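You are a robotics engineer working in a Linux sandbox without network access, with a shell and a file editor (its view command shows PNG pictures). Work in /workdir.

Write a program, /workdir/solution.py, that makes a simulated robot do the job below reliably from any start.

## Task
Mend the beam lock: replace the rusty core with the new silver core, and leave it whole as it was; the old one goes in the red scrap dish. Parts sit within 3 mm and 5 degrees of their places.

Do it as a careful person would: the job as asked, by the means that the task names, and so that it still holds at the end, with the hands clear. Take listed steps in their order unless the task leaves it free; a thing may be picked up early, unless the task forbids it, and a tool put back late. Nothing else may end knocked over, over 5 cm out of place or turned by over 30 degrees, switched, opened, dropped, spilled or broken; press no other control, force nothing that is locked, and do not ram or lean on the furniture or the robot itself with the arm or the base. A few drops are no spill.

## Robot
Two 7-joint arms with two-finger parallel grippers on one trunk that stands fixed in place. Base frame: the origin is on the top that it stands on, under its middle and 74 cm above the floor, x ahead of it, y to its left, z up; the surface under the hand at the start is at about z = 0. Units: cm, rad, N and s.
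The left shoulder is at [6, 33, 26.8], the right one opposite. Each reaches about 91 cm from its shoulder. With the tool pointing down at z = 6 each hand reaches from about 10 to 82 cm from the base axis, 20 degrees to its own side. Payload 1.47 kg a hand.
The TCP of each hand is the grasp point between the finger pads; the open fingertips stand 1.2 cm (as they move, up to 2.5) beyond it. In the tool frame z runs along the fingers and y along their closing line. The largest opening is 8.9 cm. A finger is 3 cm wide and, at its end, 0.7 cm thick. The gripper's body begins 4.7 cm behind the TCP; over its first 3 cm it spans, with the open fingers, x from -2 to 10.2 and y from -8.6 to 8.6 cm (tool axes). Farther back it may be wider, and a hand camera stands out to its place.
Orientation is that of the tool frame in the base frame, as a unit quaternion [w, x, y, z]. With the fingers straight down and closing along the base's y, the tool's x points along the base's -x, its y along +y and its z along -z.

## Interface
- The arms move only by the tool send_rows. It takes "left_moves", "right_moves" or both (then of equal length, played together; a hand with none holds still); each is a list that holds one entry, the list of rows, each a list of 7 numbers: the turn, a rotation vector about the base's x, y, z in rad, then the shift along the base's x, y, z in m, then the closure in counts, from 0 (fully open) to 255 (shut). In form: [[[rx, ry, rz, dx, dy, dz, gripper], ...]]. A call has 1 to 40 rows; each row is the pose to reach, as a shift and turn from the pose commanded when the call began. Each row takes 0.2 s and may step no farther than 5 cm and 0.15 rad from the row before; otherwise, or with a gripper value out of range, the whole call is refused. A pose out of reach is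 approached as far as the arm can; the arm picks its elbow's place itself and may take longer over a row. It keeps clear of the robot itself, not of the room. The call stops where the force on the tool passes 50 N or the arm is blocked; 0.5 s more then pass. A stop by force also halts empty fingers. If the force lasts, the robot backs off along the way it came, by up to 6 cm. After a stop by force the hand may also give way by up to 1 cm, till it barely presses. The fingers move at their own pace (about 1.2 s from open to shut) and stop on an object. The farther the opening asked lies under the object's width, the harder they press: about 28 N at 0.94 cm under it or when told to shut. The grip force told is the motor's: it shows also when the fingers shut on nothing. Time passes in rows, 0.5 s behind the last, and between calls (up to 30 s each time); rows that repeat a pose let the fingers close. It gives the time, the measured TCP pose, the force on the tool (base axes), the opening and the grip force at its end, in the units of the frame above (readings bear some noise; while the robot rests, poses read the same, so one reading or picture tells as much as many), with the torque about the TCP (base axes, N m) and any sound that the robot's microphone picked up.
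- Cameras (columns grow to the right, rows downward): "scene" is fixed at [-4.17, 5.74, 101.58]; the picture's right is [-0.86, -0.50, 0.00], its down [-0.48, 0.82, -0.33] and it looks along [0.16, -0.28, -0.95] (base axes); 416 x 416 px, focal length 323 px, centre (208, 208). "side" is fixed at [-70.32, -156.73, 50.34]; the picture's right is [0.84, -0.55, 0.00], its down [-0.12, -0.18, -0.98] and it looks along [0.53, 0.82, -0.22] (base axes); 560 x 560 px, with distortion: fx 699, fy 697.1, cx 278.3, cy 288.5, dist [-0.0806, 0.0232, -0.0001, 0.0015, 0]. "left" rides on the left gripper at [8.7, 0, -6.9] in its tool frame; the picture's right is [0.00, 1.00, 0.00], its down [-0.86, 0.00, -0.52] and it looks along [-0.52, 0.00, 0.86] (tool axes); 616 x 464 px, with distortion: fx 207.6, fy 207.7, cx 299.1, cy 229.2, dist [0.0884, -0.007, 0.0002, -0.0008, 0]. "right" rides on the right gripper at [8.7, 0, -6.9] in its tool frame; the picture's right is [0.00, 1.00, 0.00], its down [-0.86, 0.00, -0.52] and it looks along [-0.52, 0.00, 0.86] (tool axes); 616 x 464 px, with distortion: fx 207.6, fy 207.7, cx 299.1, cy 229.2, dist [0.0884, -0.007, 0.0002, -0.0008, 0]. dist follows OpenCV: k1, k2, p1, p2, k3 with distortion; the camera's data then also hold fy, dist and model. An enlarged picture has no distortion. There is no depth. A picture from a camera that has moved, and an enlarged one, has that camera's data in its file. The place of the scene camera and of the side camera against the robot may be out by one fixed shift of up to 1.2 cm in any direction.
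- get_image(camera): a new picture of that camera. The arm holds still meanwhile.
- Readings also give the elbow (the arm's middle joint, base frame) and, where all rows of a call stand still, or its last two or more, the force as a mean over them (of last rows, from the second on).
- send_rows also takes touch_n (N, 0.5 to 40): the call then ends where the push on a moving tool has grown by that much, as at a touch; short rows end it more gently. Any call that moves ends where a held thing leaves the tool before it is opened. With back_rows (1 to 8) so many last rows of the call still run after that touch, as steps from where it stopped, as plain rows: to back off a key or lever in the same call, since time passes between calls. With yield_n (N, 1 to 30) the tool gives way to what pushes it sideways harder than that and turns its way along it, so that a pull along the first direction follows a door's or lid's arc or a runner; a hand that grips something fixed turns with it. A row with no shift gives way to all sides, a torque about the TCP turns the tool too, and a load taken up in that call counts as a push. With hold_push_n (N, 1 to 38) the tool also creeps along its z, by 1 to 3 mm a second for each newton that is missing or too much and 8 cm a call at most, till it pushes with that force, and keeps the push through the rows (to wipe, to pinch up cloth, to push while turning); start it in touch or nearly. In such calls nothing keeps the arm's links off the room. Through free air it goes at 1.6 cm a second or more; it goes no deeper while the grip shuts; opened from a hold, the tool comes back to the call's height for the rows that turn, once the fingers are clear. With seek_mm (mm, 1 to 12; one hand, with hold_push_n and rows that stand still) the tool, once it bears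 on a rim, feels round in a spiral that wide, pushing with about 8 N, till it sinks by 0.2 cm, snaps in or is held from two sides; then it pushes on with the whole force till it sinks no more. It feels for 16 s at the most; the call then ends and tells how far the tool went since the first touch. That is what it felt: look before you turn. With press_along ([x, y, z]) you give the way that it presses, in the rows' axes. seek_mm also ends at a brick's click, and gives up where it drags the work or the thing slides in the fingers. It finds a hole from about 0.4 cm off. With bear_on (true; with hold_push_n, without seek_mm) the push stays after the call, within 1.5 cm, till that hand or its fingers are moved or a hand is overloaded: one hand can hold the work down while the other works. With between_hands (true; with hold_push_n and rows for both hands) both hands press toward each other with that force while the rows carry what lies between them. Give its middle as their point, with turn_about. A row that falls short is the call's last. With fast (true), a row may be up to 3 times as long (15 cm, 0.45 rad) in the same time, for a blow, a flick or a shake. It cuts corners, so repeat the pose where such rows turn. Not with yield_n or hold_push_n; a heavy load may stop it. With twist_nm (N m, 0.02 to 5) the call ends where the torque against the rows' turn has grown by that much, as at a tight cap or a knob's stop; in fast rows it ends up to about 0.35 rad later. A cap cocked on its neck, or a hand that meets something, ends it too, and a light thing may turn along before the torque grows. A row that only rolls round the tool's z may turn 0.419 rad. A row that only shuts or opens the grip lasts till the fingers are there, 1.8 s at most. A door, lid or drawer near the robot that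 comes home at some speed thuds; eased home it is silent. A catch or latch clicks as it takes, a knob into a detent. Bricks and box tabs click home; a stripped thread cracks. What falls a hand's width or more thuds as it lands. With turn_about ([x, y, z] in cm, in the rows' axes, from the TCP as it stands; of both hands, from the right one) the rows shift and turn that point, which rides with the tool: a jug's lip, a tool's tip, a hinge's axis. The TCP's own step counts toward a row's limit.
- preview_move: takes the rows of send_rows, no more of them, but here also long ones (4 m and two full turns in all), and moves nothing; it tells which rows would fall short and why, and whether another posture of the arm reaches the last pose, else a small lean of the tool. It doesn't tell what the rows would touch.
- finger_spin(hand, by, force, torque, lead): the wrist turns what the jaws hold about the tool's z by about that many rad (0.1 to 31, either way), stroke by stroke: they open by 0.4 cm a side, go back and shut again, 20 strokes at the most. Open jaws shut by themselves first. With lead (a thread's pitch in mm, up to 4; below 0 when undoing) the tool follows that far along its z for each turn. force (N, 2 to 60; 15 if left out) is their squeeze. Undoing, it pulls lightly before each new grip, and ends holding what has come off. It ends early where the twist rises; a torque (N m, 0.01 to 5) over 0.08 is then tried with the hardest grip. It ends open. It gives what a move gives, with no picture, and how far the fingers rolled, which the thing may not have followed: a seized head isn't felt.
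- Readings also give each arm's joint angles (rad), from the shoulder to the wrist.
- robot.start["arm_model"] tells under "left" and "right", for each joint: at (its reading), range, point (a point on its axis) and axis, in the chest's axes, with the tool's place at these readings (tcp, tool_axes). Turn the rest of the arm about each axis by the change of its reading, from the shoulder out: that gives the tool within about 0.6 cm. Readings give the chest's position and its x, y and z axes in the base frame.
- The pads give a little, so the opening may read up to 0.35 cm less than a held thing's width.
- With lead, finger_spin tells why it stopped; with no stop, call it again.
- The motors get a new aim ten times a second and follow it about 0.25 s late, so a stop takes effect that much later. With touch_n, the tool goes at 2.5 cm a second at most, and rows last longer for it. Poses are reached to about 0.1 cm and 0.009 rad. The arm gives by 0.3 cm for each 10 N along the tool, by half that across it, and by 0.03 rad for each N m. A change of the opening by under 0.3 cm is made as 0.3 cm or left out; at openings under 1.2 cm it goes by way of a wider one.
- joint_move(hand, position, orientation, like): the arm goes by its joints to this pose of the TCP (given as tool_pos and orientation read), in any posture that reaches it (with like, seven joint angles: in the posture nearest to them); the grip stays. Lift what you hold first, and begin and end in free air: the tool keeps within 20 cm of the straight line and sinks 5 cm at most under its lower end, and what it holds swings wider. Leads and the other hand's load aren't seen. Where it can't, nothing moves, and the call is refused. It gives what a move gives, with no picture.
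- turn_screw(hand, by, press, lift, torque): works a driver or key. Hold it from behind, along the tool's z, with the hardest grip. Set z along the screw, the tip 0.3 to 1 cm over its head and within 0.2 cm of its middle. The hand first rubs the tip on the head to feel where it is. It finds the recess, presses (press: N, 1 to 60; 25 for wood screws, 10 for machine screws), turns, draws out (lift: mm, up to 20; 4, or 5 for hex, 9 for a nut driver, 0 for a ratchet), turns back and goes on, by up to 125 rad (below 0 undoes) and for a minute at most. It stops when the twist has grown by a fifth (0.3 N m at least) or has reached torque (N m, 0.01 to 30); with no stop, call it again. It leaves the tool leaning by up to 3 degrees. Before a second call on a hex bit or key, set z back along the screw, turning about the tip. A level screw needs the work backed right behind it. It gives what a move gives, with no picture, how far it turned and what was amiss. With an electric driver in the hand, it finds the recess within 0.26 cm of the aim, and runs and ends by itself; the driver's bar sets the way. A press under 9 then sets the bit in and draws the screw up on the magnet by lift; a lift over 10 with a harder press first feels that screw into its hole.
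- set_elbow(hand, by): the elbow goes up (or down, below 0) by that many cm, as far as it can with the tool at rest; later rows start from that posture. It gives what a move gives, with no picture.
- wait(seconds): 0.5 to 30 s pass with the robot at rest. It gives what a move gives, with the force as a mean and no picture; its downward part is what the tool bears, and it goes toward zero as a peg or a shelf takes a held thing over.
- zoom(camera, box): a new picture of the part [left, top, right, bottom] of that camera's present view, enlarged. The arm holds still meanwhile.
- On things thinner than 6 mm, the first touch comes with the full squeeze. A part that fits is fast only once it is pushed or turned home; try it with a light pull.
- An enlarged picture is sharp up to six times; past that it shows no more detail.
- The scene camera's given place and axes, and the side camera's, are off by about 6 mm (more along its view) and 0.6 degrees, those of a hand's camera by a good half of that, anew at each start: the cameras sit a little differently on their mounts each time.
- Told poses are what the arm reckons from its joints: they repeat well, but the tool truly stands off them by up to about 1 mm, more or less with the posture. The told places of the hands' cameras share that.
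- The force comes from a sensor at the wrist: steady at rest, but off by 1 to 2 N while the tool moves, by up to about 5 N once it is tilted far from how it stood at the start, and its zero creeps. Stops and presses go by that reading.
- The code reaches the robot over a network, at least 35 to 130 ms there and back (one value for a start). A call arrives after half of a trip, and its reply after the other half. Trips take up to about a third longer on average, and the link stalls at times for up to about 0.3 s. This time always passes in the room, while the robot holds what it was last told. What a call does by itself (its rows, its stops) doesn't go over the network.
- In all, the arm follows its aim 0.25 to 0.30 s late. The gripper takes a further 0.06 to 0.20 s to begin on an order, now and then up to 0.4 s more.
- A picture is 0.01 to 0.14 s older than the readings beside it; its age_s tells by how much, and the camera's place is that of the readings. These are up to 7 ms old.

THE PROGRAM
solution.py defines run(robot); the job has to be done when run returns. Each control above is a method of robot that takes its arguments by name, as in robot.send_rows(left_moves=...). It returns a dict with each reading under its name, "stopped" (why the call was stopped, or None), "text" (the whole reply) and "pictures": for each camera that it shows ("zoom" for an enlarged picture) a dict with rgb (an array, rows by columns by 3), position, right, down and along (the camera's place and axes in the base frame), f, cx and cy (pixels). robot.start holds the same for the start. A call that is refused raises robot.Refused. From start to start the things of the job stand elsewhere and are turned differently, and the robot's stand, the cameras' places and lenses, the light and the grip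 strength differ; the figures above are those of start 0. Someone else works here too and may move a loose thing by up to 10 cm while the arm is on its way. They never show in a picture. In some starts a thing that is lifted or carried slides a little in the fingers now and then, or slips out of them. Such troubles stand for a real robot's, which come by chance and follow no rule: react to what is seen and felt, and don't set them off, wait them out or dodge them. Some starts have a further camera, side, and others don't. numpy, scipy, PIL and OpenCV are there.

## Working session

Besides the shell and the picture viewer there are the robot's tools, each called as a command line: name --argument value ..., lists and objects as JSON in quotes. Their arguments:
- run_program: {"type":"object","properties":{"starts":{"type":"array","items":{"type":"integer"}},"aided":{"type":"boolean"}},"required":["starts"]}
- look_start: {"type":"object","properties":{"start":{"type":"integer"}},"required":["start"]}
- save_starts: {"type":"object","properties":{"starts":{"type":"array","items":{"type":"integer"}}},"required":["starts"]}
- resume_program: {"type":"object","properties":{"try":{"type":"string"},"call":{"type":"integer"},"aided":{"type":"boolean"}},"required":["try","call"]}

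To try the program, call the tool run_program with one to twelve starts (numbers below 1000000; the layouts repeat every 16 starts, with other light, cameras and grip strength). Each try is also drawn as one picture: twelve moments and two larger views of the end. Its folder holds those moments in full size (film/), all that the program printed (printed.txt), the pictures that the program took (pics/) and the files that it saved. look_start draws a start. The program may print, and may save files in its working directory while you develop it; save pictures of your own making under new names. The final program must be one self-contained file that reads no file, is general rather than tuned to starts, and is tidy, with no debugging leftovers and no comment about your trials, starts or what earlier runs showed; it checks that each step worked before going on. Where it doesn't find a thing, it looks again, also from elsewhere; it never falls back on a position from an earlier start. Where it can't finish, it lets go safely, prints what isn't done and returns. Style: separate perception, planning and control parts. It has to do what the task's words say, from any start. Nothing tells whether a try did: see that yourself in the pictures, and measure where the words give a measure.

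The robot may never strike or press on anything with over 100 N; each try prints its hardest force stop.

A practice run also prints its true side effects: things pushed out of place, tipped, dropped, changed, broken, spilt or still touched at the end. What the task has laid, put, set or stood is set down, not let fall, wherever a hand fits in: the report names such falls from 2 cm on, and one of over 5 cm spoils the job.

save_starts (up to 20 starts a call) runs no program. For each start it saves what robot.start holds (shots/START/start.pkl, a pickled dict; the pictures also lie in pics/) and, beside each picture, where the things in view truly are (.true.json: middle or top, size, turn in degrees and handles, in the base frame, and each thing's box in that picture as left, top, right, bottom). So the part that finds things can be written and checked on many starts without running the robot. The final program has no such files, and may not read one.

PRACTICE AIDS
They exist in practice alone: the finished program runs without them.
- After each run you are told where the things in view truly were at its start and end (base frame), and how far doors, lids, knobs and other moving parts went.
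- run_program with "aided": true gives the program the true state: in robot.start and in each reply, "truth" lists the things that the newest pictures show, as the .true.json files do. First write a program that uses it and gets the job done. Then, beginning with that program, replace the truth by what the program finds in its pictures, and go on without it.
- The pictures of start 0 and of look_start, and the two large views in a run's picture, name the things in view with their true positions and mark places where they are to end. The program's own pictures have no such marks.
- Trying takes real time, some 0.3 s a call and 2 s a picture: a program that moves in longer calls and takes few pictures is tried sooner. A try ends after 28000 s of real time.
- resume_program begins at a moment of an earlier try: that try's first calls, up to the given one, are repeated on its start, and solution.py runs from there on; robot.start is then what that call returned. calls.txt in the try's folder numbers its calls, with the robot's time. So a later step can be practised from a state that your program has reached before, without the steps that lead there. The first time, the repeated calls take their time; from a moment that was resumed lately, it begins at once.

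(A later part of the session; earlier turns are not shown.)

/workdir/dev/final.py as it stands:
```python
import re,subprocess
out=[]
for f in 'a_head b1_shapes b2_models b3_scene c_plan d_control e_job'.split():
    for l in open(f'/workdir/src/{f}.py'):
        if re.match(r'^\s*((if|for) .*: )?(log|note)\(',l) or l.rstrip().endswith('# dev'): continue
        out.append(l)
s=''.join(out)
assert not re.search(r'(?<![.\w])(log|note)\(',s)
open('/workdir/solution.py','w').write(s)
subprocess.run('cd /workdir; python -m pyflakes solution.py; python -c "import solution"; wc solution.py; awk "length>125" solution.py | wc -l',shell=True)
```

View /workdir/dev/m.png

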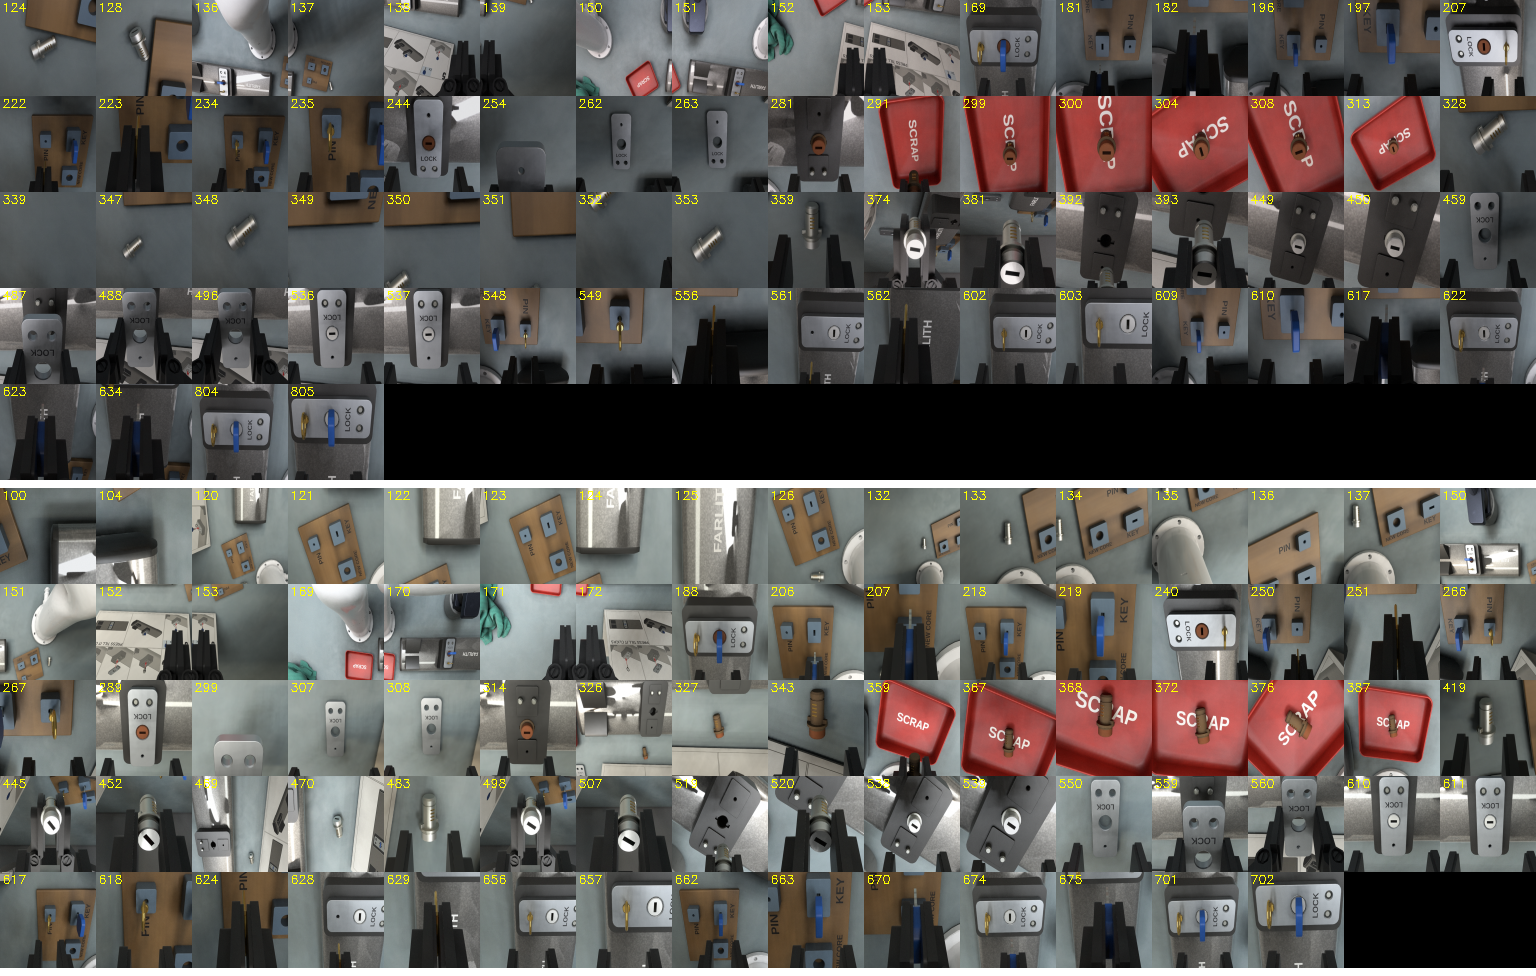

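```bash
cd /workdir; python - <<'E'
import cv2,numpy as np
ims=[]
for k in (610,617,622,623,634,805):
    im=cv2.imread(f'/workdir/runs/057_start333/pics/{k}_zoom.png'); im=cv2.resize(im,(420,420)); im=(255*(im/255.)**0.6).astype(np.uint8)
    cv2.putText(im,str(k),(4,16),0,0.6,(0,255,255),1); ims.append(im)
cv2.imwrite('/workdir/dev/m.png',np.vstack([np.hstack(ims[:3]),np.hstack(ims[3:])]))
E
grep -n "def measure_hold" -A42 src/b3_scene.py | grep -v "note(" | cut -d- -f2- | cut -c1-150
```

```text
461:    def measure_hold(self, hand, sure_of_height):
        """Measures how the held part sits in the fingers. Tells whether it is seen there.

        A shift along the line of sight hardly shows: the part is taken to have kept its height, or else its lean."""
        part = hand.part
        view = self.view(hand, part.pose([0, 0, 0.45 * part.length]), 0.9 * part.size, [part])
        doubts = ([0.3, 0.04, 0.012, *part.play] if sure_of_height
                  else [0.012, 0.04, 0.4, *np.multiply(part.play, [1, 0.15, 1])])
        pose, support = self.match(view, part, part.pose, hand.pose @ Pose([0, 0, 1.5]), doubts,
                                   np.outer(np.arange(-8, 9) * 0.04, Y), grid(0.9, 0.06, hand.pose.rot.T[[0, 2]]))
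        if support > self.LIKELY:
            log('   slid', (hand.pose.inverse() @ pose).pos - part.local.pos, rotvec(hand.pose.rot.T @ pose.rot @ part.local.rot.T))
            part.put(hand.pose.inverse() @ pose, hand)
        return support > self.LIKELY

    def measure_offer(self, hand, part):
        """Measures the part that the other hand holds out, head first. Tells whether it is seen."""
        view = self.view(hand, part.pose([0, 0, 0.7 * part.length]), part.size, [part])
        pose, support = self.match(view, part, part.pose, part.pose @ Pose([0, 0, part.length / 2]),
                                   [0.2, 0.2, 0.1, 0.04, 0.04, 0.1], np.outer(np.arange(-4, 5) * 0.1, UP),
                                   grid(0.8, 0.06, part.pose.rot.T[:2]))
        if support > self.LIKELY:
            part.put(part.base.pose.inverse() @ pose, part.base)
        return support > self.LIKELY

    def measure_seat(self, hand, part, socket, seat, enough):
        """Measures a part that may stand in a socket, fully in or not. Tells whether it is there."""
        guess = socket.base.pose @ seat
        view = self.view(hand, guess([0, 0, 0.75 * part.length]), part.size, [part])
        turns = grid(socket.lean, 0.05)
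        pose, support = self.match(view, part, guess, guess @ Pose([0, 0, socket.depth / 2]),
                                   [0.03, 0.03, 0.05 if socket.lean else 0.3, *[0.02 + socket.lean] * 3], turns,
                                   np.outer(np.arange(-0.06, 0.2 if socket.lean else socket.depth, 0.06), UP))
        if support > enough:
            part.put(socket.base.pose.inverse() @ pose, socket.base)
        return support > enough
```

View /workdir/dev/m.png

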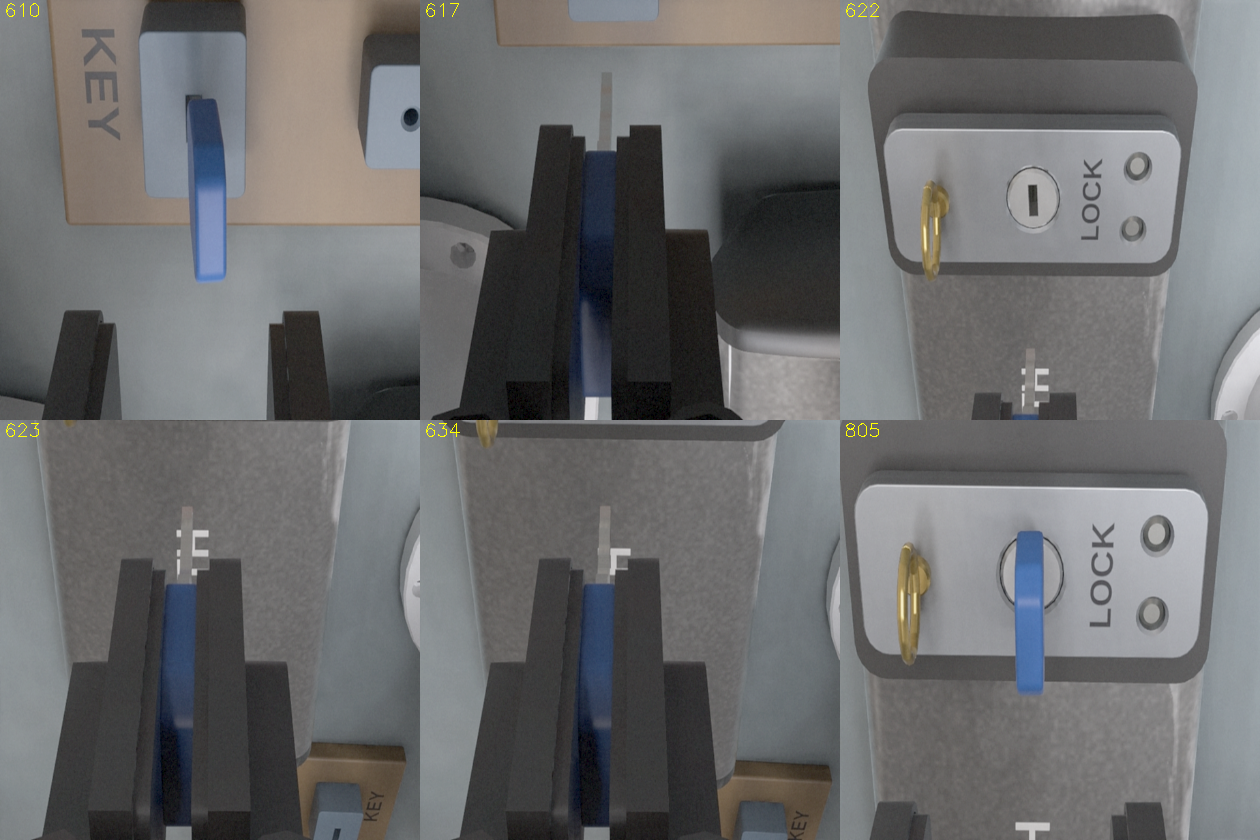

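```bash
cd /workdir; cp solution.py dev/clean_059.py; sh dev/build.sh; cat dev/lg.sh; sed -n 225,275p src/b1_shapes.py; grep -n "def match" -A16 src/b3_scene.py | cut -d- -f2- | cut -c1-150
```

```text
# lg.sh start [pattern to drop]
d=$(ls -d /workdir/runs/*_start$1 | tail -1); grep -v "${2:-XXXX}" $d/log.txt | cut -c1-170
            best.append(pose)
    return best


def fit(sights, guess, pivot, doubts, reach, start=None):
    """Moves a pose until the edges of its shapes meet those in their views, given as (view, shape).

    Doubts tell how far the guess may be off along and about the pivot's axes; reach is how far the
    start may be off, in cm. Gives the pose and its support."""
    doubts = np.array(doubts, float)
    off = pivot.inverse() @ (start or guess) @ guess.inverse() @ pivot
    change = np.r_[off.pos, rotvec(off.rot)]
    for share in (1, 0.7, 0.5, 0.35, 0.25, 0.15, 0.1, 0):
        pose, rows, misses, weights = nudged(guess, pivot, change), [], [], []
        for view, shape in sights:
            points, across = view.edges(shape.at(pose), 400)
            if len(points) < 8:
                continue
            pixels = view.project(points)
            width = max(share * reach * view.scale(points.mean(0)), 1.3)
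            miss, clear = view.nearest_edges(pixels, across, width)
            moved = [view.project(nudged(guess, pivot, change + 1e-4 * axis)(pose.local(points))) for axis in np.eye(6)]
            rows.append(((np.array(moved) - pixels) * across).sum(2).T * doubts / 1e-4 / (0.5 * width))
            misses.append(miss / (0.5 * width))
            weights.append(clear * min(1, 50 / len(points)))
        if not rows:
            return guess, 0.0
        rows, misses, weights, stride = np.vstack(rows), np.concatenate(misses), np.concatenate(weights), np.zeros(6)
        for _ in range(4):
            trusted = rows.T * weights / (1 + (misses - rows @ stride) ** 2 / 2)
            stride = np.linalg.solve(trusted @ rows + np.eye(6), trusted @ misses - change / (doubts + 1e-9))
        change = change + stride * doubts
    pose = nudged(guess, pivot, change)
    return pose, np.mean([view.support(shape.at(pose)) for view, shape in sights])


def grid(reach, step, axes=(X, Y)):
    """Shifts along two axes, out to a reach."""
    line = step * np.arange(-np.ceil(reach / step), np.ceil(reach / step) + 1)
    return np.array(list(itertools.product(line, line))) @ np.array(axes)
447:    def match(self, view, part, guess, pivot, doubts, turns, shifts):
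        """Fits a part near a guess, starting from the best of some turns about a pivot and some shifts."""
        shape = part.in_grip or part.shape
        starts = search(view, shape, [nudged(guess, pivot, np.r_[0, 0, 0, turn]) for turn in turns], shifts, 0.06, 3)
        pose, support = best_of((fit([(view, shape)], guess, pivot, doubts, 0.12, start)
                                 for start in [guess, *starts]), guess)
        if part.round:      # only its slot tells how a core is turned
            rolls = [pose.turned(UP, roll) for roll in np.arange(-16, 16) * np.pi / 32]
            slot, clear = best_of(
                fit([(view, CORE_SLOT)], start, start @ Pose(part.length * UP), [0.1, 0.1, 0.01, 0, 0, 0.1], 0.08)
                for start in [pose, *search(view, CORE_SLOT, rolls, grid(0.16, 0.04, pose.rot.T[:2]), 0.04, 3)])
            return Pose(pose.pos, slot.rot), min(support, clear)
        return pose, support

    def measure_hold(self, hand, sure_of_height):
        """Measures how the held part sits in the fingers. Tells whether it is seen there.
```

run_program --starts '[333]' --aided true

```text
start 333: the program ran to its end; ended at 872 s after 607 calls; force stops 0; side effects: none; picture: runs/060_start333/film.png
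truly, at the start (base frame, cm): carrier beam middle [20.1, 17.5, 4.2], turned -96.0 degrees; new silver core middle [21.8, 56.3, 0.9], turned 111.0 degrees; retaining plate middle [20.1, 17.5, 8.1], turned -96.0 degrees; ring pin middle [22.9, 17.2, 8.5], turned -96.0 degrees; blue key middle [20.1, 17.5, 8.8], turned -96.0 degrees; rusty core middle [20.1, 17.5, 6.9], turned -96.0 degrees; scrap dish top [20.2, -13.5, 0.4], turned -63.0 degrees; beam lock leaflet middle [43.3, 11.1, 13.3], turned -102.0 degrees; core stand middle [17.6, 48.9, 1.2], turned -100.0 degrees; red scrap dish middle [20.2, -13.5, 1.5], turned -63.0 degrees
truly, at the end (base frame, cm): carrier beam middle [20.1, 17.5, 4.2], turned -96.0 degrees; new silver core middle [20.1, 17.5, 6.9], turned -96.0 degrees; retaining plate middle [20.1, 17.5, 8.1], turned -96.0 degrees; ring pin middle [22.9, 17.2, 8.5], turned -95.0 degrees; blue key middle [20.1, 17.5, 8.8], turned -97.0 degrees; rusty core middle [20.1, -13.5, 2.0], turned 21.0 degrees; scrap dish top [20.2, -13.5, 0.4], turned -63.0 degrees; beam lock leaflet middle [43.3, 11.1, 13.3], turned -102.0 degrees; green t-shirt middle [31.3, -44.7, 4.1], its own corners (two of the hem, then the upper outer ends) [[44.4, -44.8, 0.3], [29.7, -47.1, 0.2], [41.0, -34.2, 0.1], [39.8, -51.4, 0.1]], the middle of its top edge [18.3, -42.1, 0.8], 13% lying open
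The new core is in the lock, the lock is whole again, and the rusty core is in the scrap dish.
 cpu 124
```

```bash
cd /workdir; cp dev/clean_059.py solution.py; sh dev/lg.sh 333 | sed -n '/fit the new core/,$p' | grep -v -E "jm|glide" | tail -62 | cut -c1-150; echo; grep -n "log(" src/e_job.py | sed -n 1,30p | cut -c1-150 | grep -i -E "poke|short|enter"
```

```text
  seated [ 0.03 -0.03  0.1 ] [ 0.01 -0.    0.01] snap
fit the plate
   [63] locate l plate 0.88 err [-0.09  0.02  0.03] yaw 0.1 tilt 0.4/0
   closing [ 0.04 -0.06  0.05] None
   width 3.4
  pulled plate left [ 0.1  0.3 -0.9] 
   by joints left plate [ 2.72  1.74 -2.21  2.85  0.99  1.9   2.85] [ 2.23 -0.69 -0.97  2.61  2.5  -1.07  1.62] 0.82
   [64] locate l beam lock 0.84 err [0.01 0.05] yaw 0.1 tilt 0.0/0
   [65] hold l plate 0.81 err [-0.04  0.    0.05] yaw -0.2 tilt 0.3/0
   slid [-0.01 -0.    0.1 ] [-0.  0.  0.]
   STOP 447 send_rows stopped in row 19 (left hand): the force on the tool changed by as much as was asked; the commanded pose now lies on the row's l
   touch [-0.2  0.   0.8] 0.99
   press [-0.7  1.1  6.5] 0.98 
  insert plate 14 [0. 0.] 0 0.19 
   press [ 0.7  2.1 18.2] 0.87 
   STOP 464 send_rows stopped in row 17 (left hand): the force on the tool changed by as much as was asked; the commanded pose now lies on the row's l
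   touch [-0.4  0.1  0.6] 0.73
   press [-0.9  1.1  5.9] 0.71 
   press [-1.   0.5 25.9] 0.56 snap
   [66] locate l beam lock 0.84 err [-0.    0.05] yaw 0.1 tilt 0.0/0
   [67] seat l plate 0.92 err [-0.05  0.06  0.09] yaw 0.1 tilt 0.9/0
  seated [-0.   -0.05  0.1 ] [-0.02  0.    0.  ] snap
fit the ring pin
   by joints left None [ 2.2  -0.7  -0.94  2.58  2.53 -1.11  1.59] [ 0.83 -0.91 -1.02  2.78  2.3  -1.13 -1.25] 0.83
   [68] locate l stand 0.87 err [-0.05  0.01] yaw -0.1 tilt 0.0/0
   [69] seat l ring pin 0.82 err [-0.   -0.02  0.01] yaw 0.6 tilt 3.3/3
   closing [ 0.02 -0.   -0.01] None
   width 0.24
  pulled ring pin left [ 0.2 -0.2  0.2] 
   [70] hold l ring pin 0.79 err [-0.06 -0.02 -0.05] yaw -0.2 tilt 0.6/1
   slid [-0.01  0.    0.  ] [ 0.    0.02 -0.  ]
   [71] locate l beam lock 0.76 err [-0.    0.02] yaw 0.0 tilt 0.0/0
   [72] hold l ring pin 0.88 err [ 0.06  0.13 -0.13] yaw -0.4 tilt 0.1/0
   slid [-0.02 -0.01  0.04] [ 0.   -0.01  0.01]
   STOP 512 send_rows stopped in row 20 (left hand): the force on the tool changed by as much as was asked; the commanded pose now lies on the row's l
   touch [0.1 1.3 0.9] 2.22
   press [-0.2  1.3  7.1] 1.39 
  insert ring pin 14 [0. 0.] 0 0.59 
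   press [ 0.7  1.9 11.2] 0.6 snap
   [73] locate l beam lock 0.76 err [-0.01  0.01] yaw -0.0 tilt 0.0/0
   [74] seat l ring pin 0.83 err [-0.02  0.01  0.02] yaw -0.5 tilt 0.6/0
  seated [-0.02  0.01 -0.02] [0.   0.01 0.01] snap
fit the key
   [75] locate l stand 0.84 err [0.   0.02] yaw 0.3 tilt 0.0/0
   [76] seat l key 0.62 err [-0.01 -0.03 -0.05] yaw 0.1 tilt 2.9/2
   closing [ 0.02 -0.02 -0.08] None
   width 0.6
  pulled key left [-0.1 -0.2  0.4] 
   [77] hold l key 0.51 err [-0.06 -0.16 -0.11] yaw 0.4 tilt 1.2/0
   slid [-0.1  -0.02 -0.  ] [ 0.    0.   -0.01]
   [78] locate l beam lock 0.71 err [0.01 0.03] yaw -0.0 tilt 0.0/0
   [79] hold l key 0.52 err [ 0.01  0.12 -0.13] yaw 1.9 tilt 0.3/1
   slid [-0.04  0.03  0.01] [-0.01 -0.01 -0.02]
   STOP 565 send_rows stopped in row 16 (left hand): the force on the tool changed by as much as was asked; the commanded pose now lies on the row's l
   touch [-0.3  0.6 -0.1] 2.64
   press [-0.4  1.4  5.2] 0.63 snap
  insert key 14 [0. 0.] 0 -0.16 snap
   press [-1.1  1.  11.1] 0.53 snap
   [80] locate l beam lock 0.7 err [-0.01  0.02] yaw -0.1 tilt 0.0/0
   [81] seat l key 0.63 err [-0.01 -0.03  0.03] yaw -0.8 tilt 2.2/1
  seated [-0.05  0.01  0.04] [ 0.    0.04 -0.03] snap
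take the hands away

485:            log('  insert', part.name, len(pokes), aside, lean, short, self.rig.sounds)
```

```bash
cd /workdir; grep zoom runs/057_start333/calls.txt | tail -6; awk '$1>=575 && $1<=748 && $1 ~ /^[0-9]+$/ {printf "%s:%.1f ", $1, $2-p; p=$2}' runs/057_start333/calls.txt | cut -c1-1700
cat > solution.py <<'E'
def run(robot):
    s = robot.start
    print({k: s[k] for k in s if k.startswith("left_") and "joint" not in k}, s.get("stopped"))
    for t in s.get("truth", []):
        if "key" in t["name"] or "core" in t["name"]: print(t["name"], t.get("centre"), t.get("yaw"), t.get("tilt"))
    r = robot.get_image(camera="left")
    for t in r.get("truth", []):
        if "key" in t["name"] or "silver" in t["name"]: print(t["name"], t.get("centre"), t.get("yaw"), t.get("tilt"))
E
```

```text
565 821.7 s zoom
570 830.7 s zoom
571 831.2 s zoom
582 844.8 s zoom
748 1030.8 s zoom
749 1031.3 s zoom
575:836.5 576:3.1 577:0.8 578:0.9 579:0.9 580:1.2 581:1.3 582:0.1 583:2.0 584:1.1 585:1.1 586:2.2 587:0.8 588:0.9 589:0.9 590:1.2 591:1.1 592:1.0 593:2.2 594:0.8 595:0.9 596:1.0 597:1.3 598:1.1 599:2.4 600:0.8 601:0.9 602:0.8 603:1.3 604:1.0 605:1.1 606:1.0 607:2.3 608:0.8 609:0.9 610:0.9 611:1.2 612:1.1 613:2.2 614:0.8 615:0.9 616:0.9 617:1.2 618:1.1 619:2.2 620:0.8 621:0.9 622:0.9 623:1.3 624:1.0 625:2.5 626:0.8 627:0.9 628:0.8 629:1.3 630:1.1 631:1.0 632:1.1 633:1.1 634:2.0 635:0.9 636:0.8 637:0.9 638:1.3 639:1.0 640:2.6 641:0.8 642:0.9 643:0.9 644:1.2 645:1.1 646:1.0 647:1.1 648:1.2 649:2.2 650:0.8 651:0.9 652:0.9 653:1.2 654:1.1 655:1.0 656:1.1 657:1.1 658:2.5 659:0.8 660:0.9 661:0.8 662:1.3 663:1.0 664:1.1 665:1.1 666:2.7 667:0.9 668:1.0 669:0.9 670:0.9 671:0.8 672:0.9 673:0.8 674:0.9 675:0.9 676:0.8 677:1.9 678:1.0 679:1.1 680:1.1 681:1.0 682:3.0 683:0.8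 684:0.9 685:0.9 686:0.8 687:0.9 688:0.9 689:0.8 690:1.9 691:1.3 692:1.1 693:1.0 694:1.1 695:2.3 696:0.9 697:0.8 698:0.9 699:0.9 700:0.8 701:0.9 702:0.8 703:0.9 704:0.8 705:0.9 706:0.8 707:0.9 708:0.9 709:0.9 710:0.9 711:0.8 712:0.9 713:0.8 714:0.9 715:0.9 716:0.8 717:0.9 718:0.8 719:0.9 720:0.8 721:0.9 722:0.9 723:0.8 724:0.9 725:0.8 726:1.7 727:1.5 728:1.6 729:1.1 730:1.0 731:1.1 732:4.0 733:0.8 734:0.9 735:0.9 736:0.8 737:0.9 738:0.9 739:0.9 740:0.8 741:0.9 742:0.9 743:0.8 744:0.9 745:1.2 746:1.1 747:1.7 748:0.1 
```

resume_program --try "057_start333" --call 582 --aided true

```text
start 333: the program ran to its end; ended at 845 s after 1 calls; force stops 0; side effects: beam key is still touched; picture: runs/061_start333/film.png
truly, at the start (base frame, cm): carrier beam middle [20.1, 17.5, 4.2], turned -96.0 degrees; new silver core middle [21.8, 56.3, 0.9], turned 111.0 degrees; retaining plate middle [20.1, 17.5, 8.1], turned -96.0 degrees; ring pin middle [22.9, 17.2, 8.5], turned -96.0 degrees; blue key middle [20.1, 17.5, 8.8], turned -96.0 degrees; rusty core middle [20.1, 17.5, 6.9], turned -96.0 degrees; scrap dish top [20.2, -13.5, 0.4], turned -63.0 degrees; beam lock leaflet middle [43.3, 11.1, 13.3], turned -102.0 degrees; core stand middle [17.6, 48.9, 1.2], turned -100.0 degrees; red scrap dish middle [20.2, -13.5, 1.5], turned -63.0 degrees
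truly, at the end (base frame, cm): carrier beam middle [20.1, 17.5, 4.2], turned -96.0 degrees; new silver core middle [20.1, 17.5, 6.9], turned -94.0 degrees; retaining plate middle [20.1, 17.5, 8.1], turned -96.0 degrees; ring pin middle [22.9, 17.2, 8.5], turned -96.0 degrees; blue key middle [20.2, 17.7, 14.9], turned -95.0 degrees; scrap dish top [20.2, -13.5, 0.4], turned -63.0 degrees; beam lock leaflet middle [43.3, 11.1, 13.3], turned -102.0 degrees; red scrap dish middle [20.2, -13.5, 1.5], turned -63.0 degrees; core stand middle [17.8, 48.9, 1.2], turned -99.0 degrees; green t-shirt middle [31.3, -44.7, 4.1], its own corners (two of the hem, then the upper outer ends) [[44.4, -44.8, 0.3], [29.7, -47.1, 0.2], [41.0, -34.2, 0.1], [39.8, -51.4, 0.1]], the middle of its top edge [18.3, -42.1, 0.8], 13% lying open
{'left_tool_pos': [20.14, 17.32, 17.82], 'left_orientation': [0.052, -0.672, 0.737, 0.048], 'left_force': [0.2, 0.5, -1.0], 'left_moment': [-0.06, 0.04, 0.01], 'left_grip_width': 0.6, 'left_grip_force': 27.1, 'left_elbow': [24.6, 40.31, 48.92]} None
new silver core [20.1, 17.5, 6.9] -94.0 0
blue key [20.2, 17.7, 15.0] -95.0 8
rusty core [20.1, -13.6, 2.0] 21.0 0
core stand [17.8, 48.9, 1.2] -99.0 0
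new silver core [20.1, 17.5, 6.9] -94.0 0
blue key [20.2, 17.7, 14.9] -95.0 8
```

```bash
cd /workdir; python dev/final.py 2>/dev/null; cmp solution.py dev/clean_059.py && echo "identical to the tested build"; sed -n 1,32p solution.py; grep -n -i -E "print\(|open\(|truth|pickle|debug|trial|start [0-9]|todo|earlier run|# dev|imwrite|sleep" solution.py; grep -n "^# [A-Z]" solution.py | grep -E "Perception|Planning|Control|job|Geometry"
```

```text
  2410  15276 126654 solution.py
0
identical to the tested build
"""Replaces the rusty core of the beam lock with the new silver one.

Parts: geometry, perception, planning, control, and the job that joins them.
Lengths are in cm, angles in rad unless a name says degrees, forces in N.
"""
import contextlib
import enum
import functools
import itertools
from dataclasses import dataclass, replace

import cv2
import numpy as np
from scipy.spatial import ConvexHull
from scipy.spatial.distance import cdist
from scipy.spatial.transform import Rotation

# =============================================================================
# Geometry
# =============================================================================

X, Y, UP = np.eye(3)
DOWN = np.diag([-1.0, 1.0, -1.0])       # the tool with its fingers straight down
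SIDES = ("left", "right")
FULL_OPENING = 8.88


class Failure(Exception):
    """A step that could not be done."""


def other_side(side):
2408:        print(f"Stopped because {trouble}. Not done: {'; '.join(undone)}.")
2410:        print("The new core is in the lock, the lock is whole again, and the rusty core is in the scrap dish.")
19:# Geometry
93:# Perception: shapes and their edges in a picture
357:# Perception: what the things look like
474:# Perception: the things of the job, and where they are
962:# Planning
1621:# Control
1897:# The job
```

run_program --starts '[1347,2348,3349,4350,5351,6352,7353,8354,9355,10356]'

```text
start 1347: the program ran to its end; ended at 883 s after 702 calls; force stops 0; side effects: none; picture: runs/062_start1347/film.png
truly, at the start (base frame, cm): carrier beam middle [23.5, -13.8, 4.2], turned -81.0 degrees; new silver core middle [26.5, 28.1, 0.9], turned -83.0 degrees; retaining plate middle [23.5, -13.8, 8.1], turned -81.0 degrees; ring pin middle [26.3, -13.4, 8.5], turned -81.0 degrees; blue key middle [23.5, -13.8, 8.8], turned -81.0 degrees; rusty core middle [23.5, -13.8, 6.9], turned -81.0 degrees; scrap dish top [17.3, -47.2, 0.4], turned -112.0 degrees; beam lock leaflet middle [43.8, -11.5, 13.3], turned -88.0 degrees; red scrap dish middle [17.3, -47.2, 1.5], turned -112.0 degrees; green t-shirt middle [31.3, -74.7, 4.1], its own corners (two of the hem, then the upper outer ends) [[44.4, -74.8, 0.3], [29.7, -77.1, 0.2], [40.9, -64.2, 0.1], [39.8, -81.4, 0.1]], the middle of its top edge [18.2, -72.1, 0.8], 13% lying open; core stand middle [20.5, 18.2, 1.2], turned -114.0 degrees
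truly, at the end (base frame, cm): carrier beam middle [23.5, -13.8, 4.2], turned -81.0 degrees; new silver core middle [23.5, -13.8, 6.9], turned -82.0 degrees; retaining plate middle [23.5, -13.8, 8.1], turned -81.0 degrees; ring pin middle [26.2, -13.3, 8.5], turned -82.0 degrees; blue key middle [23.5, -13.8, 8.8], turned -82.0 degrees; rusty core middle [17.0, -44.0, 1.3], turned 116.0 degrees; scrap dish top [17.3, -47.0, 0.4], turned -112.0 degrees; beam lock leaflet middle [43.8, -11.5, 13.3], turned -88.0 degrees
The new core is in the lock, the lock is whole again, and the rusty core is in the scrap dish.

start 2348: the program ran to its end; ended at 735 s after 543 calls; force stops 0; side effects: none; picture: runs/062_start2348/film.png
truly, at the start (base frame, cm): carrier beam middle [21.7, -24.9, 4.2], turned -80.0 degrees; new silver core middle [26.1, 8.6, 0.9], turned -84.0 degrees; retaining plate middle [21.7, -24.9, 8.1], turned -80.0 degrees; ring pin middle [24.5, -24.4, 8.5], turned -80.0 degrees; blue key middle [21.7, -24.9, 8.8], turned -80.0 degrees; rusty core middle [21.7, -24.9, 6.9], turned -80.0 degrees; scrap dish top [14.9, -55.3, 0.4], turned -66.0 degrees; beam lock leaflet middle [44.9, -29.6, 13.3], turned -98.0 degrees; core stand middle [17.0, 5.9, 1.2], turned -105.0 degrees; red scrap dish middle [14.9, -55.3, 1.5], turned -66.0 degrees
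truly, at the end (base frame, cm): carrier beam middle [21.7, -24.9, 4.2], turned -80.0 degrees; new silver core middle [21.7, -24.9, 6.9], turned 100.0 degrees; retaining plate middle [21.7, -24.9, 8.1], turned -81.0 degrees; ring pin middle [24.5, -24.4, 8.5], turned -80.0 degrees; blue key middle [21.7, -24.9, 8.8], turned -80.0 degrees; rusty core middle [15.0, -55.1, 2.0], turned 151.0 degrees; scrap dish top [14.9, -55.3, 0.4], turned -66.0 degrees; beam lock leaflet middle [44.9, -29.6, 13.3], turned -98.0 degrees
The new core is in the lock, the lock is whole again, and the rusty core is in the scrap dish.

start 3349: the program ran to its end; ended at 771 s after 589 calls; force stops 0; side effects: none; picture: runs/062_start3349/film.png
truly, at the start (base frame, cm): carrier beam middle [20.7, 15.1, 4.2], turned -97.0 degrees; new silver core middle [24.1, 49.7, 0.8], turned 11.0 degrees; retaining plate middle [20.7, 15.1, 8.1], turned -97.0 degrees; ring pin middle [23.5, 14.7, 8.5], turned -97.0 degrees; blue key middle [20.7, 15.1, 8.8], turned -97.0 degrees; rusty core middle [20.7, 15.1, 6.9], turned -97.0 degrees; scrap dish top [21.5, -17.4, 0.4], turned -59.0 degrees; beam lock leaflet middle [44.9, 20.6, 13.3], turned -91.0 degrees; core stand middle [17.6, 49.3, 1.2], turned -95.0 degrees; red scrap dish middle [21.5, -17.4, 1.5], turned -59.0 degrees
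truly, at the end (base frame, cm): carrier beam middle [20.7, 15.1, 4.2], turned -97.0 degrees; new silver core middle [20.7, 15.1, 6.9], turned 83.0 degrees; retaining plate middle [20.7, 15.1, 8.1], turned -97.0 degrees; ring pin middle [23.5, 14.7, 8.5], turned -98.0 degrees; blue key middle [20.7, 15.0, 8.8], turned -97.0 degrees; rusty core middle [21.4, -17.6, 2.0], turned -156.0 degrees; scrap dish top [21.5, -17.4, 0.4], turned -59.0 degrees; beam lock leaflet middle [44.9, 20.6, 13.3], turned -91.0 degrees; green t-shirt middle [31.3, -44.7, 4.1], its own corners (two of the hem, then the upper outer ends) [[44.4, -44.8, 0.3], [29.7, -47.1, 0.2], [40.9, -34.2, 0.1], [39.8, -51.4, 0.1]], the middle of its top edge [18.2, -42.1, 0.8], 13% lying open
The new core is in the lock, the lock is whole again, and the rusty core is in the scrap dish.

start 4350: the program ran to its end; ended at 668 s after 536 calls; force stops 0; side effects: none; picture: runs/062_start4350/film.png
truly, at the start (base frame, cm): carrier beam middle [15.6, -3.8, 4.2], turned -88.0 degrees; new silver core middle [21.1, 35.0, 0.8], turned -98.0 degrees; retaining plate middle [15.6, -3.8, 8.1], turned -88.0 degrees; ring pin middle [18.4, -3.7, 8.5], turned -88.0 degrees; blue key middle [15.6, -3.8, 8.8], turned -88.0 degrees; rusty core middle [15.6, -3.8, 6.9], turned -88.0 degrees; scrap dish top [20.8, -34.8, 0.4], turned -97.0 degrees; beam lock leaflet middle [39.9, 0.4, 13.3], turned -81.0 degrees; core stand middle [18.5, 26.5, 1.2], turned -90.0 degrees; red scrap dish middle [20.8, -34.8, 1.5], turned -97.0 degrees
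truly, at the end (base frame, cm): carrier beam middle [15.6, -3.8, 4.2], turned -88.0 degrees; new silver core middle [15.6, -3.8, 6.9], turned -88.0 degrees; retaining plate middle [15.6, -3.8, 8.1], turned -87.0 degrees; ring pin middle [18.4, -3.6, 8.5], turned -87.0 degrees; blue key middle [15.6, -3.8, 8.8], turned -86.0 degrees; rusty core middle [20.9, -34.8, 2.0], turned -5.0 degrees; scrap dish top [20.8, -34.8, 0.4], turned -97.0 degrees
The new core is in the lock, the lock is whole again, and the rusty core is in the scrap dish.

start 5351: the program ran to its end; ended at 746 s after 594 calls; force stops 0; side effects: none; picture: runs/062_start5351/film.png
truly, at the start (base frame, cm): carrier beam middle [23.0, -14.8, 4.2], turned -90.0 degrees; new silver core middle [19.4, 20.5, 1.8], turned -18.0 degrees; retaining plate middle [23.0, -14.8, 8.1], turned -90.0 degrees; ring pin middle [25.8, -14.8, 8.5], turned -90.0 degrees; blue key middle [23.0, -14.8, 8.8], turned -90.0 degrees; rusty core middle [23.0, -14.8, 6.9], turned -90.0 degrees; scrap dish top [17.1, -46.2, 0.4], turned -80.0 degrees; beam lock leaflet middle [45.7, -17.7, 13.3], turned -94.0 degrees; red scrap dish middle [17.1, -46.2, 1.5], turned -80.0 degrees; green t-shirt middle [31.3, -74.7, 4.1], its own corners (two of the hem, then the upper outer ends) [[44.4, -74.8, 0.3], [29.7, -77.1, 0.2], [40.9, -64.2, 0.1], [39.8, -81.4, 0.1]], the middle of its top edge [18.2, -72.1, 0.8], 13% lying open; core stand middle [17.3, 14.6, 1.2], turned -86.0 degrees
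truly, at the end (base frame, cm): carrier beam middle [22.9, -14.7, 4.2], turned -90.0 degrees; new silver core middle [22.9, -14.7, 6.9], turned -90.0 degrees; retaining plate middle [22.9, -14.7, 8.1], turned -91.0 degrees; ring pin middle [25.7, -14.7, 8.5], turned -91.0 degrees; blue key middle [22.9, -14.8, 8.8], turned -90.0 degrees; rusty core middle [17.1, -46.2, 2.0], turned 99.0 degrees; scrap dish top [17.1, -46.2, 0.4], turned -80.0 degrees; beam lock leaflet middle [45.7, -17.7, 13.3], turned -94.0 degrees
The new core is in the lock, the lock is whole again, and the rusty core is in the scrap dish.

start 6352: the program ran to its end; ended at 798 s after 567 calls; force stops 0; side effects: none; picture: runs/062_start6352/film.png
truly, at the start (base frame, cm): carrier beam middle [23.3, -23.7, 4.2], turned -94.0 degrees; new silver core middle [19.4, 15.7, 0.9], turned 140.0 degrees; retaining plate middle [23.3, -23.7, 8.1], turned -94.0 degrees; ring pin middle [26.1, -23.9, 8.5], turned -94.0 degrees; blue key middle [23.3, -23.7, 8.8], turned -94.0 degrees; rusty core middle [23.3, -23.7, 6.9], turned -94.0 degrees; scrap dish top [15.0, -55.0, 0.4], turned -97.0 degrees; beam lock leaflet middle [45.4, -29.0, 13.3], turned -102.0 degrees; red scrap dish middle [15.0, -55.0, 1.5], turned -97.0 degrees; core stand middle [19.2, 6.6, 1.2], turned -100.0 degrees
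truly, at the end (base frame, cm): carrier beam middle [23.3, -23.6, 4.2], turned -94.0 degrees; new silver core middle [23.3, -23.6, 6.9], turned 86.0 degrees; retaining plate middle [23.3, -23.6, 8.1], turned -94.0 degrees; ring pin middle [26.0, -23.8, 8.5], turned -93.0 degrees; blue key middle [23.2, -23.6, 8.8], turned -93.0 degrees; rusty core middle [15.0, -55.0, 2.0], turned 170.0 degrees; beam lock leaflet middle [45.4, -29.0, 13.3], turned -102.0 degrees
The new core is in the lock, the lock is whole again, and the rusty core is in the scrap dish.

start 7353: the program ran to its end; ended at 769 s after 592 calls; force stops 0; side effects: none; picture: runs/062_start7353/film.png
truly, at the start (base frame, cm): carrier beam middle [16.5, -4.7, 4.2], turned -90.0 degrees; new silver core middle [18.1, 36.3, 0.9], turned -94.0 degrees; retaining plate middle [16.5, -4.7, 8.1], turned -90.0 degrees; ring pin middle [19.3, -4.7, 8.5], turned -90.0 degrees; blue key middle [16.5, -4.7, 8.8], turned -90.0 degrees; scrap dish top [20.6, -33.5, 0.4], turned -96.0 degrees; beam lock leaflet middle [41.4, 1.0, 13.3], turned -91.0 degrees; red scrap dish middle [20.6, -33.5, 1.5], turned -96.0 degrees; core stand middle [20.4, 26.1, 1.2], turned -70.0 degrees
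truly, at the end (base frame, cm): carrier beam middle [16.5, -4.5, 4.2], turned -90.0 degrees; new silver core middle [16.5, -4.5, 6.9], turned -89.0 degrees; retaining plate middle [16.5, -4.5, 8.1], turned -89.0 degrees; ring pin middle [19.3, -4.5, 8.5], turned -90.0 degrees; blue key middle [16.5, -4.5, 8.8], turned -89.0 degrees; scrap dish top [20.6, -33.5, 0.4], turned -96.0 degrees
The new core is in the lock, the lock is whole again, and the rusty core is in the scrap dish.

start 8354: the program ran to its end; ended at 684 s after 545 calls; force stops 0; side effects: none; picture: runs/062_start8354/film.png
truly, at the start (base frame, cm): carrier beam middle [21.2, -21.8, 4.2], turned -89.0 degrees; new silver core middle [19.9, 16.1, 0.8], turned 22.0 degrees; retaining plate middle [21.2, -21.8, 8.1], turned -89.0 degrees; ring pin middle [24.0, -21.8, 8.5], turned -89.0 degrees; blue key middle [21.2, -21.8, 8.8], turned -89.0 degrees; rusty core middle [21.2, -21.8, 6.9], turned -89.0 degrees; scrap dish top [18.3, -55.3, 0.4], turned -96.0 degrees; beam lock leaflet middle [44.5, -24.3, 13.3], turned -94.0 degrees; red scrap dish middle [18.3, -55.3, 1.5], turned -96.0 degrees; core stand middle [18.6, 7.4, 1.2], turned -81.0 degrees; green t-shirt middle [31.3, -84.7, 4.1], its own corners (two of the hem, then the upper outer ends) [[44.4, -84.8, 0.3], [29.7, -87.1, 0.2], [41.0, -74.2, 0.1], [39.8, -91.4, 0.1]], the middle of its top edge [18.3, -82.1, 0.8], 13% lying open
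truly, at the end (base frame, cm): carrier beam middle [21.2, -21.8, 4.2], turned -89.0 degrees; new silver core middle [21.2, -21.8, 6.9], turned 91.0 degrees; retaining plate middle [21.2, -21.8, 8.1], turned -90.0 degrees; ring pin middle [24.0, -21.8, 8.5], turned -90.0 degrees; blue key middle [21.2, -21.8, 8.8], turned -90.0 degrees; rusty core middle [18.4, -55.2, 2.0], turned 175.0 degrees; scrap dish top [18.3, -55.3, 0.4], turned -96.0 degrees; beam lock leaflet middle [44.5, -24.3, 13.3], turned -94.0 degrees
The new core is in the lock, the lock is whole again, and the rusty core is in the scrap dish.

start 9355: the program ran to its end; ended at 1555 s after 1013 calls; force stops 0; side effects: none; picture: runs/062_start9355/film.png
truly, at the start (base frame, cm): carrier beam middle [20.9, -23.7, 4.2], turned -85.0 degrees; new silver core middle [24.2, 7.9, 1.8], turned -86.0 degrees; retaining plate middle [20.9, -23.7, 8.1], turned -85.0 degrees; ring pin middle [23.7, -23.4, 8.5], turned -85.0 degrees; blue key middle [20.9, -23.7, 8.8], turned -85.0 degrees; rusty core middle [20.9, -23.7, 6.9], turned -85.0 degrees; scrap dish top [12.8, -56.4, 0.4], turned -119.0 degrees; beam lock leaflet middle [45.8, -27.0, 13.3], turned -78.0 degrees; core stand middle [20.7, 8.7, 1.2], turned -97.0 degrees; red scrap dish middle [12.8, -56.4, 1.5], turned -119.0 degrees; green t-shirt middle [31.3, -84.7, 4.1], its own corners (two of the hem, then the upper outer ends) [[44.4, -84.8, 0.3], [29.7, -87.1, 0.2], [40.9, -74.2, 0.1], [39.8, -91.4, 0.1]], the middle of its top edge [18.2, -82.1, 0.8], 13% lying open
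truly, at the end (base frame, cm): carrier beam middle [20.9, -23.6, 4.2], turned -85.0 degrees; new silver core middle [20.9, -23.6, 6.9], turned 95.0 degrees; retaining plate middle [20.9, -23.6, 8.1], turned -85.0 degrees; ring pin middle [23.7, -23.4, 8.5], turned -85.0 degrees; blue key middle [20.9, -23.6, 8.8], turned -84.0 degrees; rusty core middle [14.3, -56.0, 1.3], turned -60.0 degrees; scrap dish top [12.7, -56.6, 0.4], turned -119.0 degrees; beam lock leaflet middle [46.7, -26.8, 13.3], turned -80.0 degrees
truly, parts that move: brown carton back bottom flap turns from 90 (shut) to 0 (open) degrees: 0 at the start, 0 to 0 on the way, 0 at the end; brown carton right bottom flap turns from 90 (shut) to 0 (open) degrees: -0 at the start, -0 to -0 on the way, -0 at the end; brown carton left bottom flap turns from 90 (shut) to 0 (open) degrees: 0 at the start, 0 to 0 on the way, 0 at the end; brown carton front bottom flap turns from 90 (shut) to 0 (open) degrees: 0 at the start, 0 to 0 on the way, 0 at the end
The new core is in the lock, the lock is whole again, and the rusty core is in the scrap dish.

start 10356: the program ran to its end; ended at 922 s after 683 calls; force stops 0; side effects: none; picture: runs/062_start10356/film.png
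truly, at the start (base frame, cm): carrier beam middle [13.6, -2.7, 4.2], turned -84.0 degrees; new silver core middle [24.5, 26.8, 1.8], turned -15.0 degrees; retaining plate middle [13.6, -2.7, 8.1], turned -84.0 degrees; ring pin middle [16.4, -2.5, 8.5], turned -84.0 degrees; blue key middle [13.6, -2.7, 8.8], turned -84.0 degrees; scrap dish top [18.8, -36.3, 0.4], turned -77.0 degrees; beam lock leaflet middle [43.6, -1.8, 13.3], turned -75.0 degrees; red scrap dish middle [18.8, -36.3, 1.5], turned -77.0 degrees
truly, at the end (base frame, cm): carrier beam middle [13.6, -2.7, 4.2], turned -84.0 degrees; new silver core middle [13.6, -2.7, 6.9], turned -84.0 degrees; retaining plate middle [13.6, -2.7, 8.1], turned -84.0 degrees; ring pin middle [16.4, -2.4, 8.5], turned -84.0 degrees; blue key middle [13.6, -2.7, 8.8], turned -85.0 degrees; scrap dish top [18.8, -36.3, 0.4], turned -77.0 degrees
The new core is in the lock, the lock is whole again, and the rusty core is in the scrap dish.
```

```bash
cd /workdir; cmp solution.py runs/062_start9355/solution.py && echo same; python - <<'E'
import glob,cv2,numpy as np
ims=[]
for s in (7353,10356):
    fs=sorted(glob.glob(f'runs/062_start{s}/pics/*_zoom.png'),key=lambda f:int(f.split('/')[-1].split('_')[0]))
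    red=[]
    for f in fs:
        b,g,r=cv2.imread(f).astype(float).transpose(2,0,1)
        if ((r>1.8*g)&(r>1.8*b)).mean()>0.15: red.append(f)
    im=cv2.resize(cv2.imread(red[-1]),(300,300),interpolation=cv2.INTER_AREA); cv2.putText(im,f'{s}',(4,16),0,0.55,(0,255,255),1); ims.append(im)
cv2.imwrite('dev/m1.png',np.hstack(ims))
out=[]
for d in ('9355','1347','10356'):
    fs=sorted(glob.glob(f'runs/062_start{d}/pics/*_zoom.png'),key=lambda f:int(f.split('/')[-1].split('_')[0]))
    ims=[]
    for f in fs[34:]:
        k=int(f.split('/')[-1].split('_')[0]); im=cv2.resize(cv2.imread(f),(84,84),interpolation=cv2.INTER_AREA)
        cv2.putText(im,f'{k}',(2,11),0,0.38,(0,255,255),1); ims.append(im)
    n=19
    while len(ims)%n: ims.append(np.zeros((84,84,3),np.uint8))
    out+= [np.hstack(ims[i:i+n]) for i in range(0,len(ims),n)]+[np.full((8,84*n,3),255,np.uint8)]
cv2.imwrite('dev/m.png',np.vstack(out))
E
```

```text
same
```

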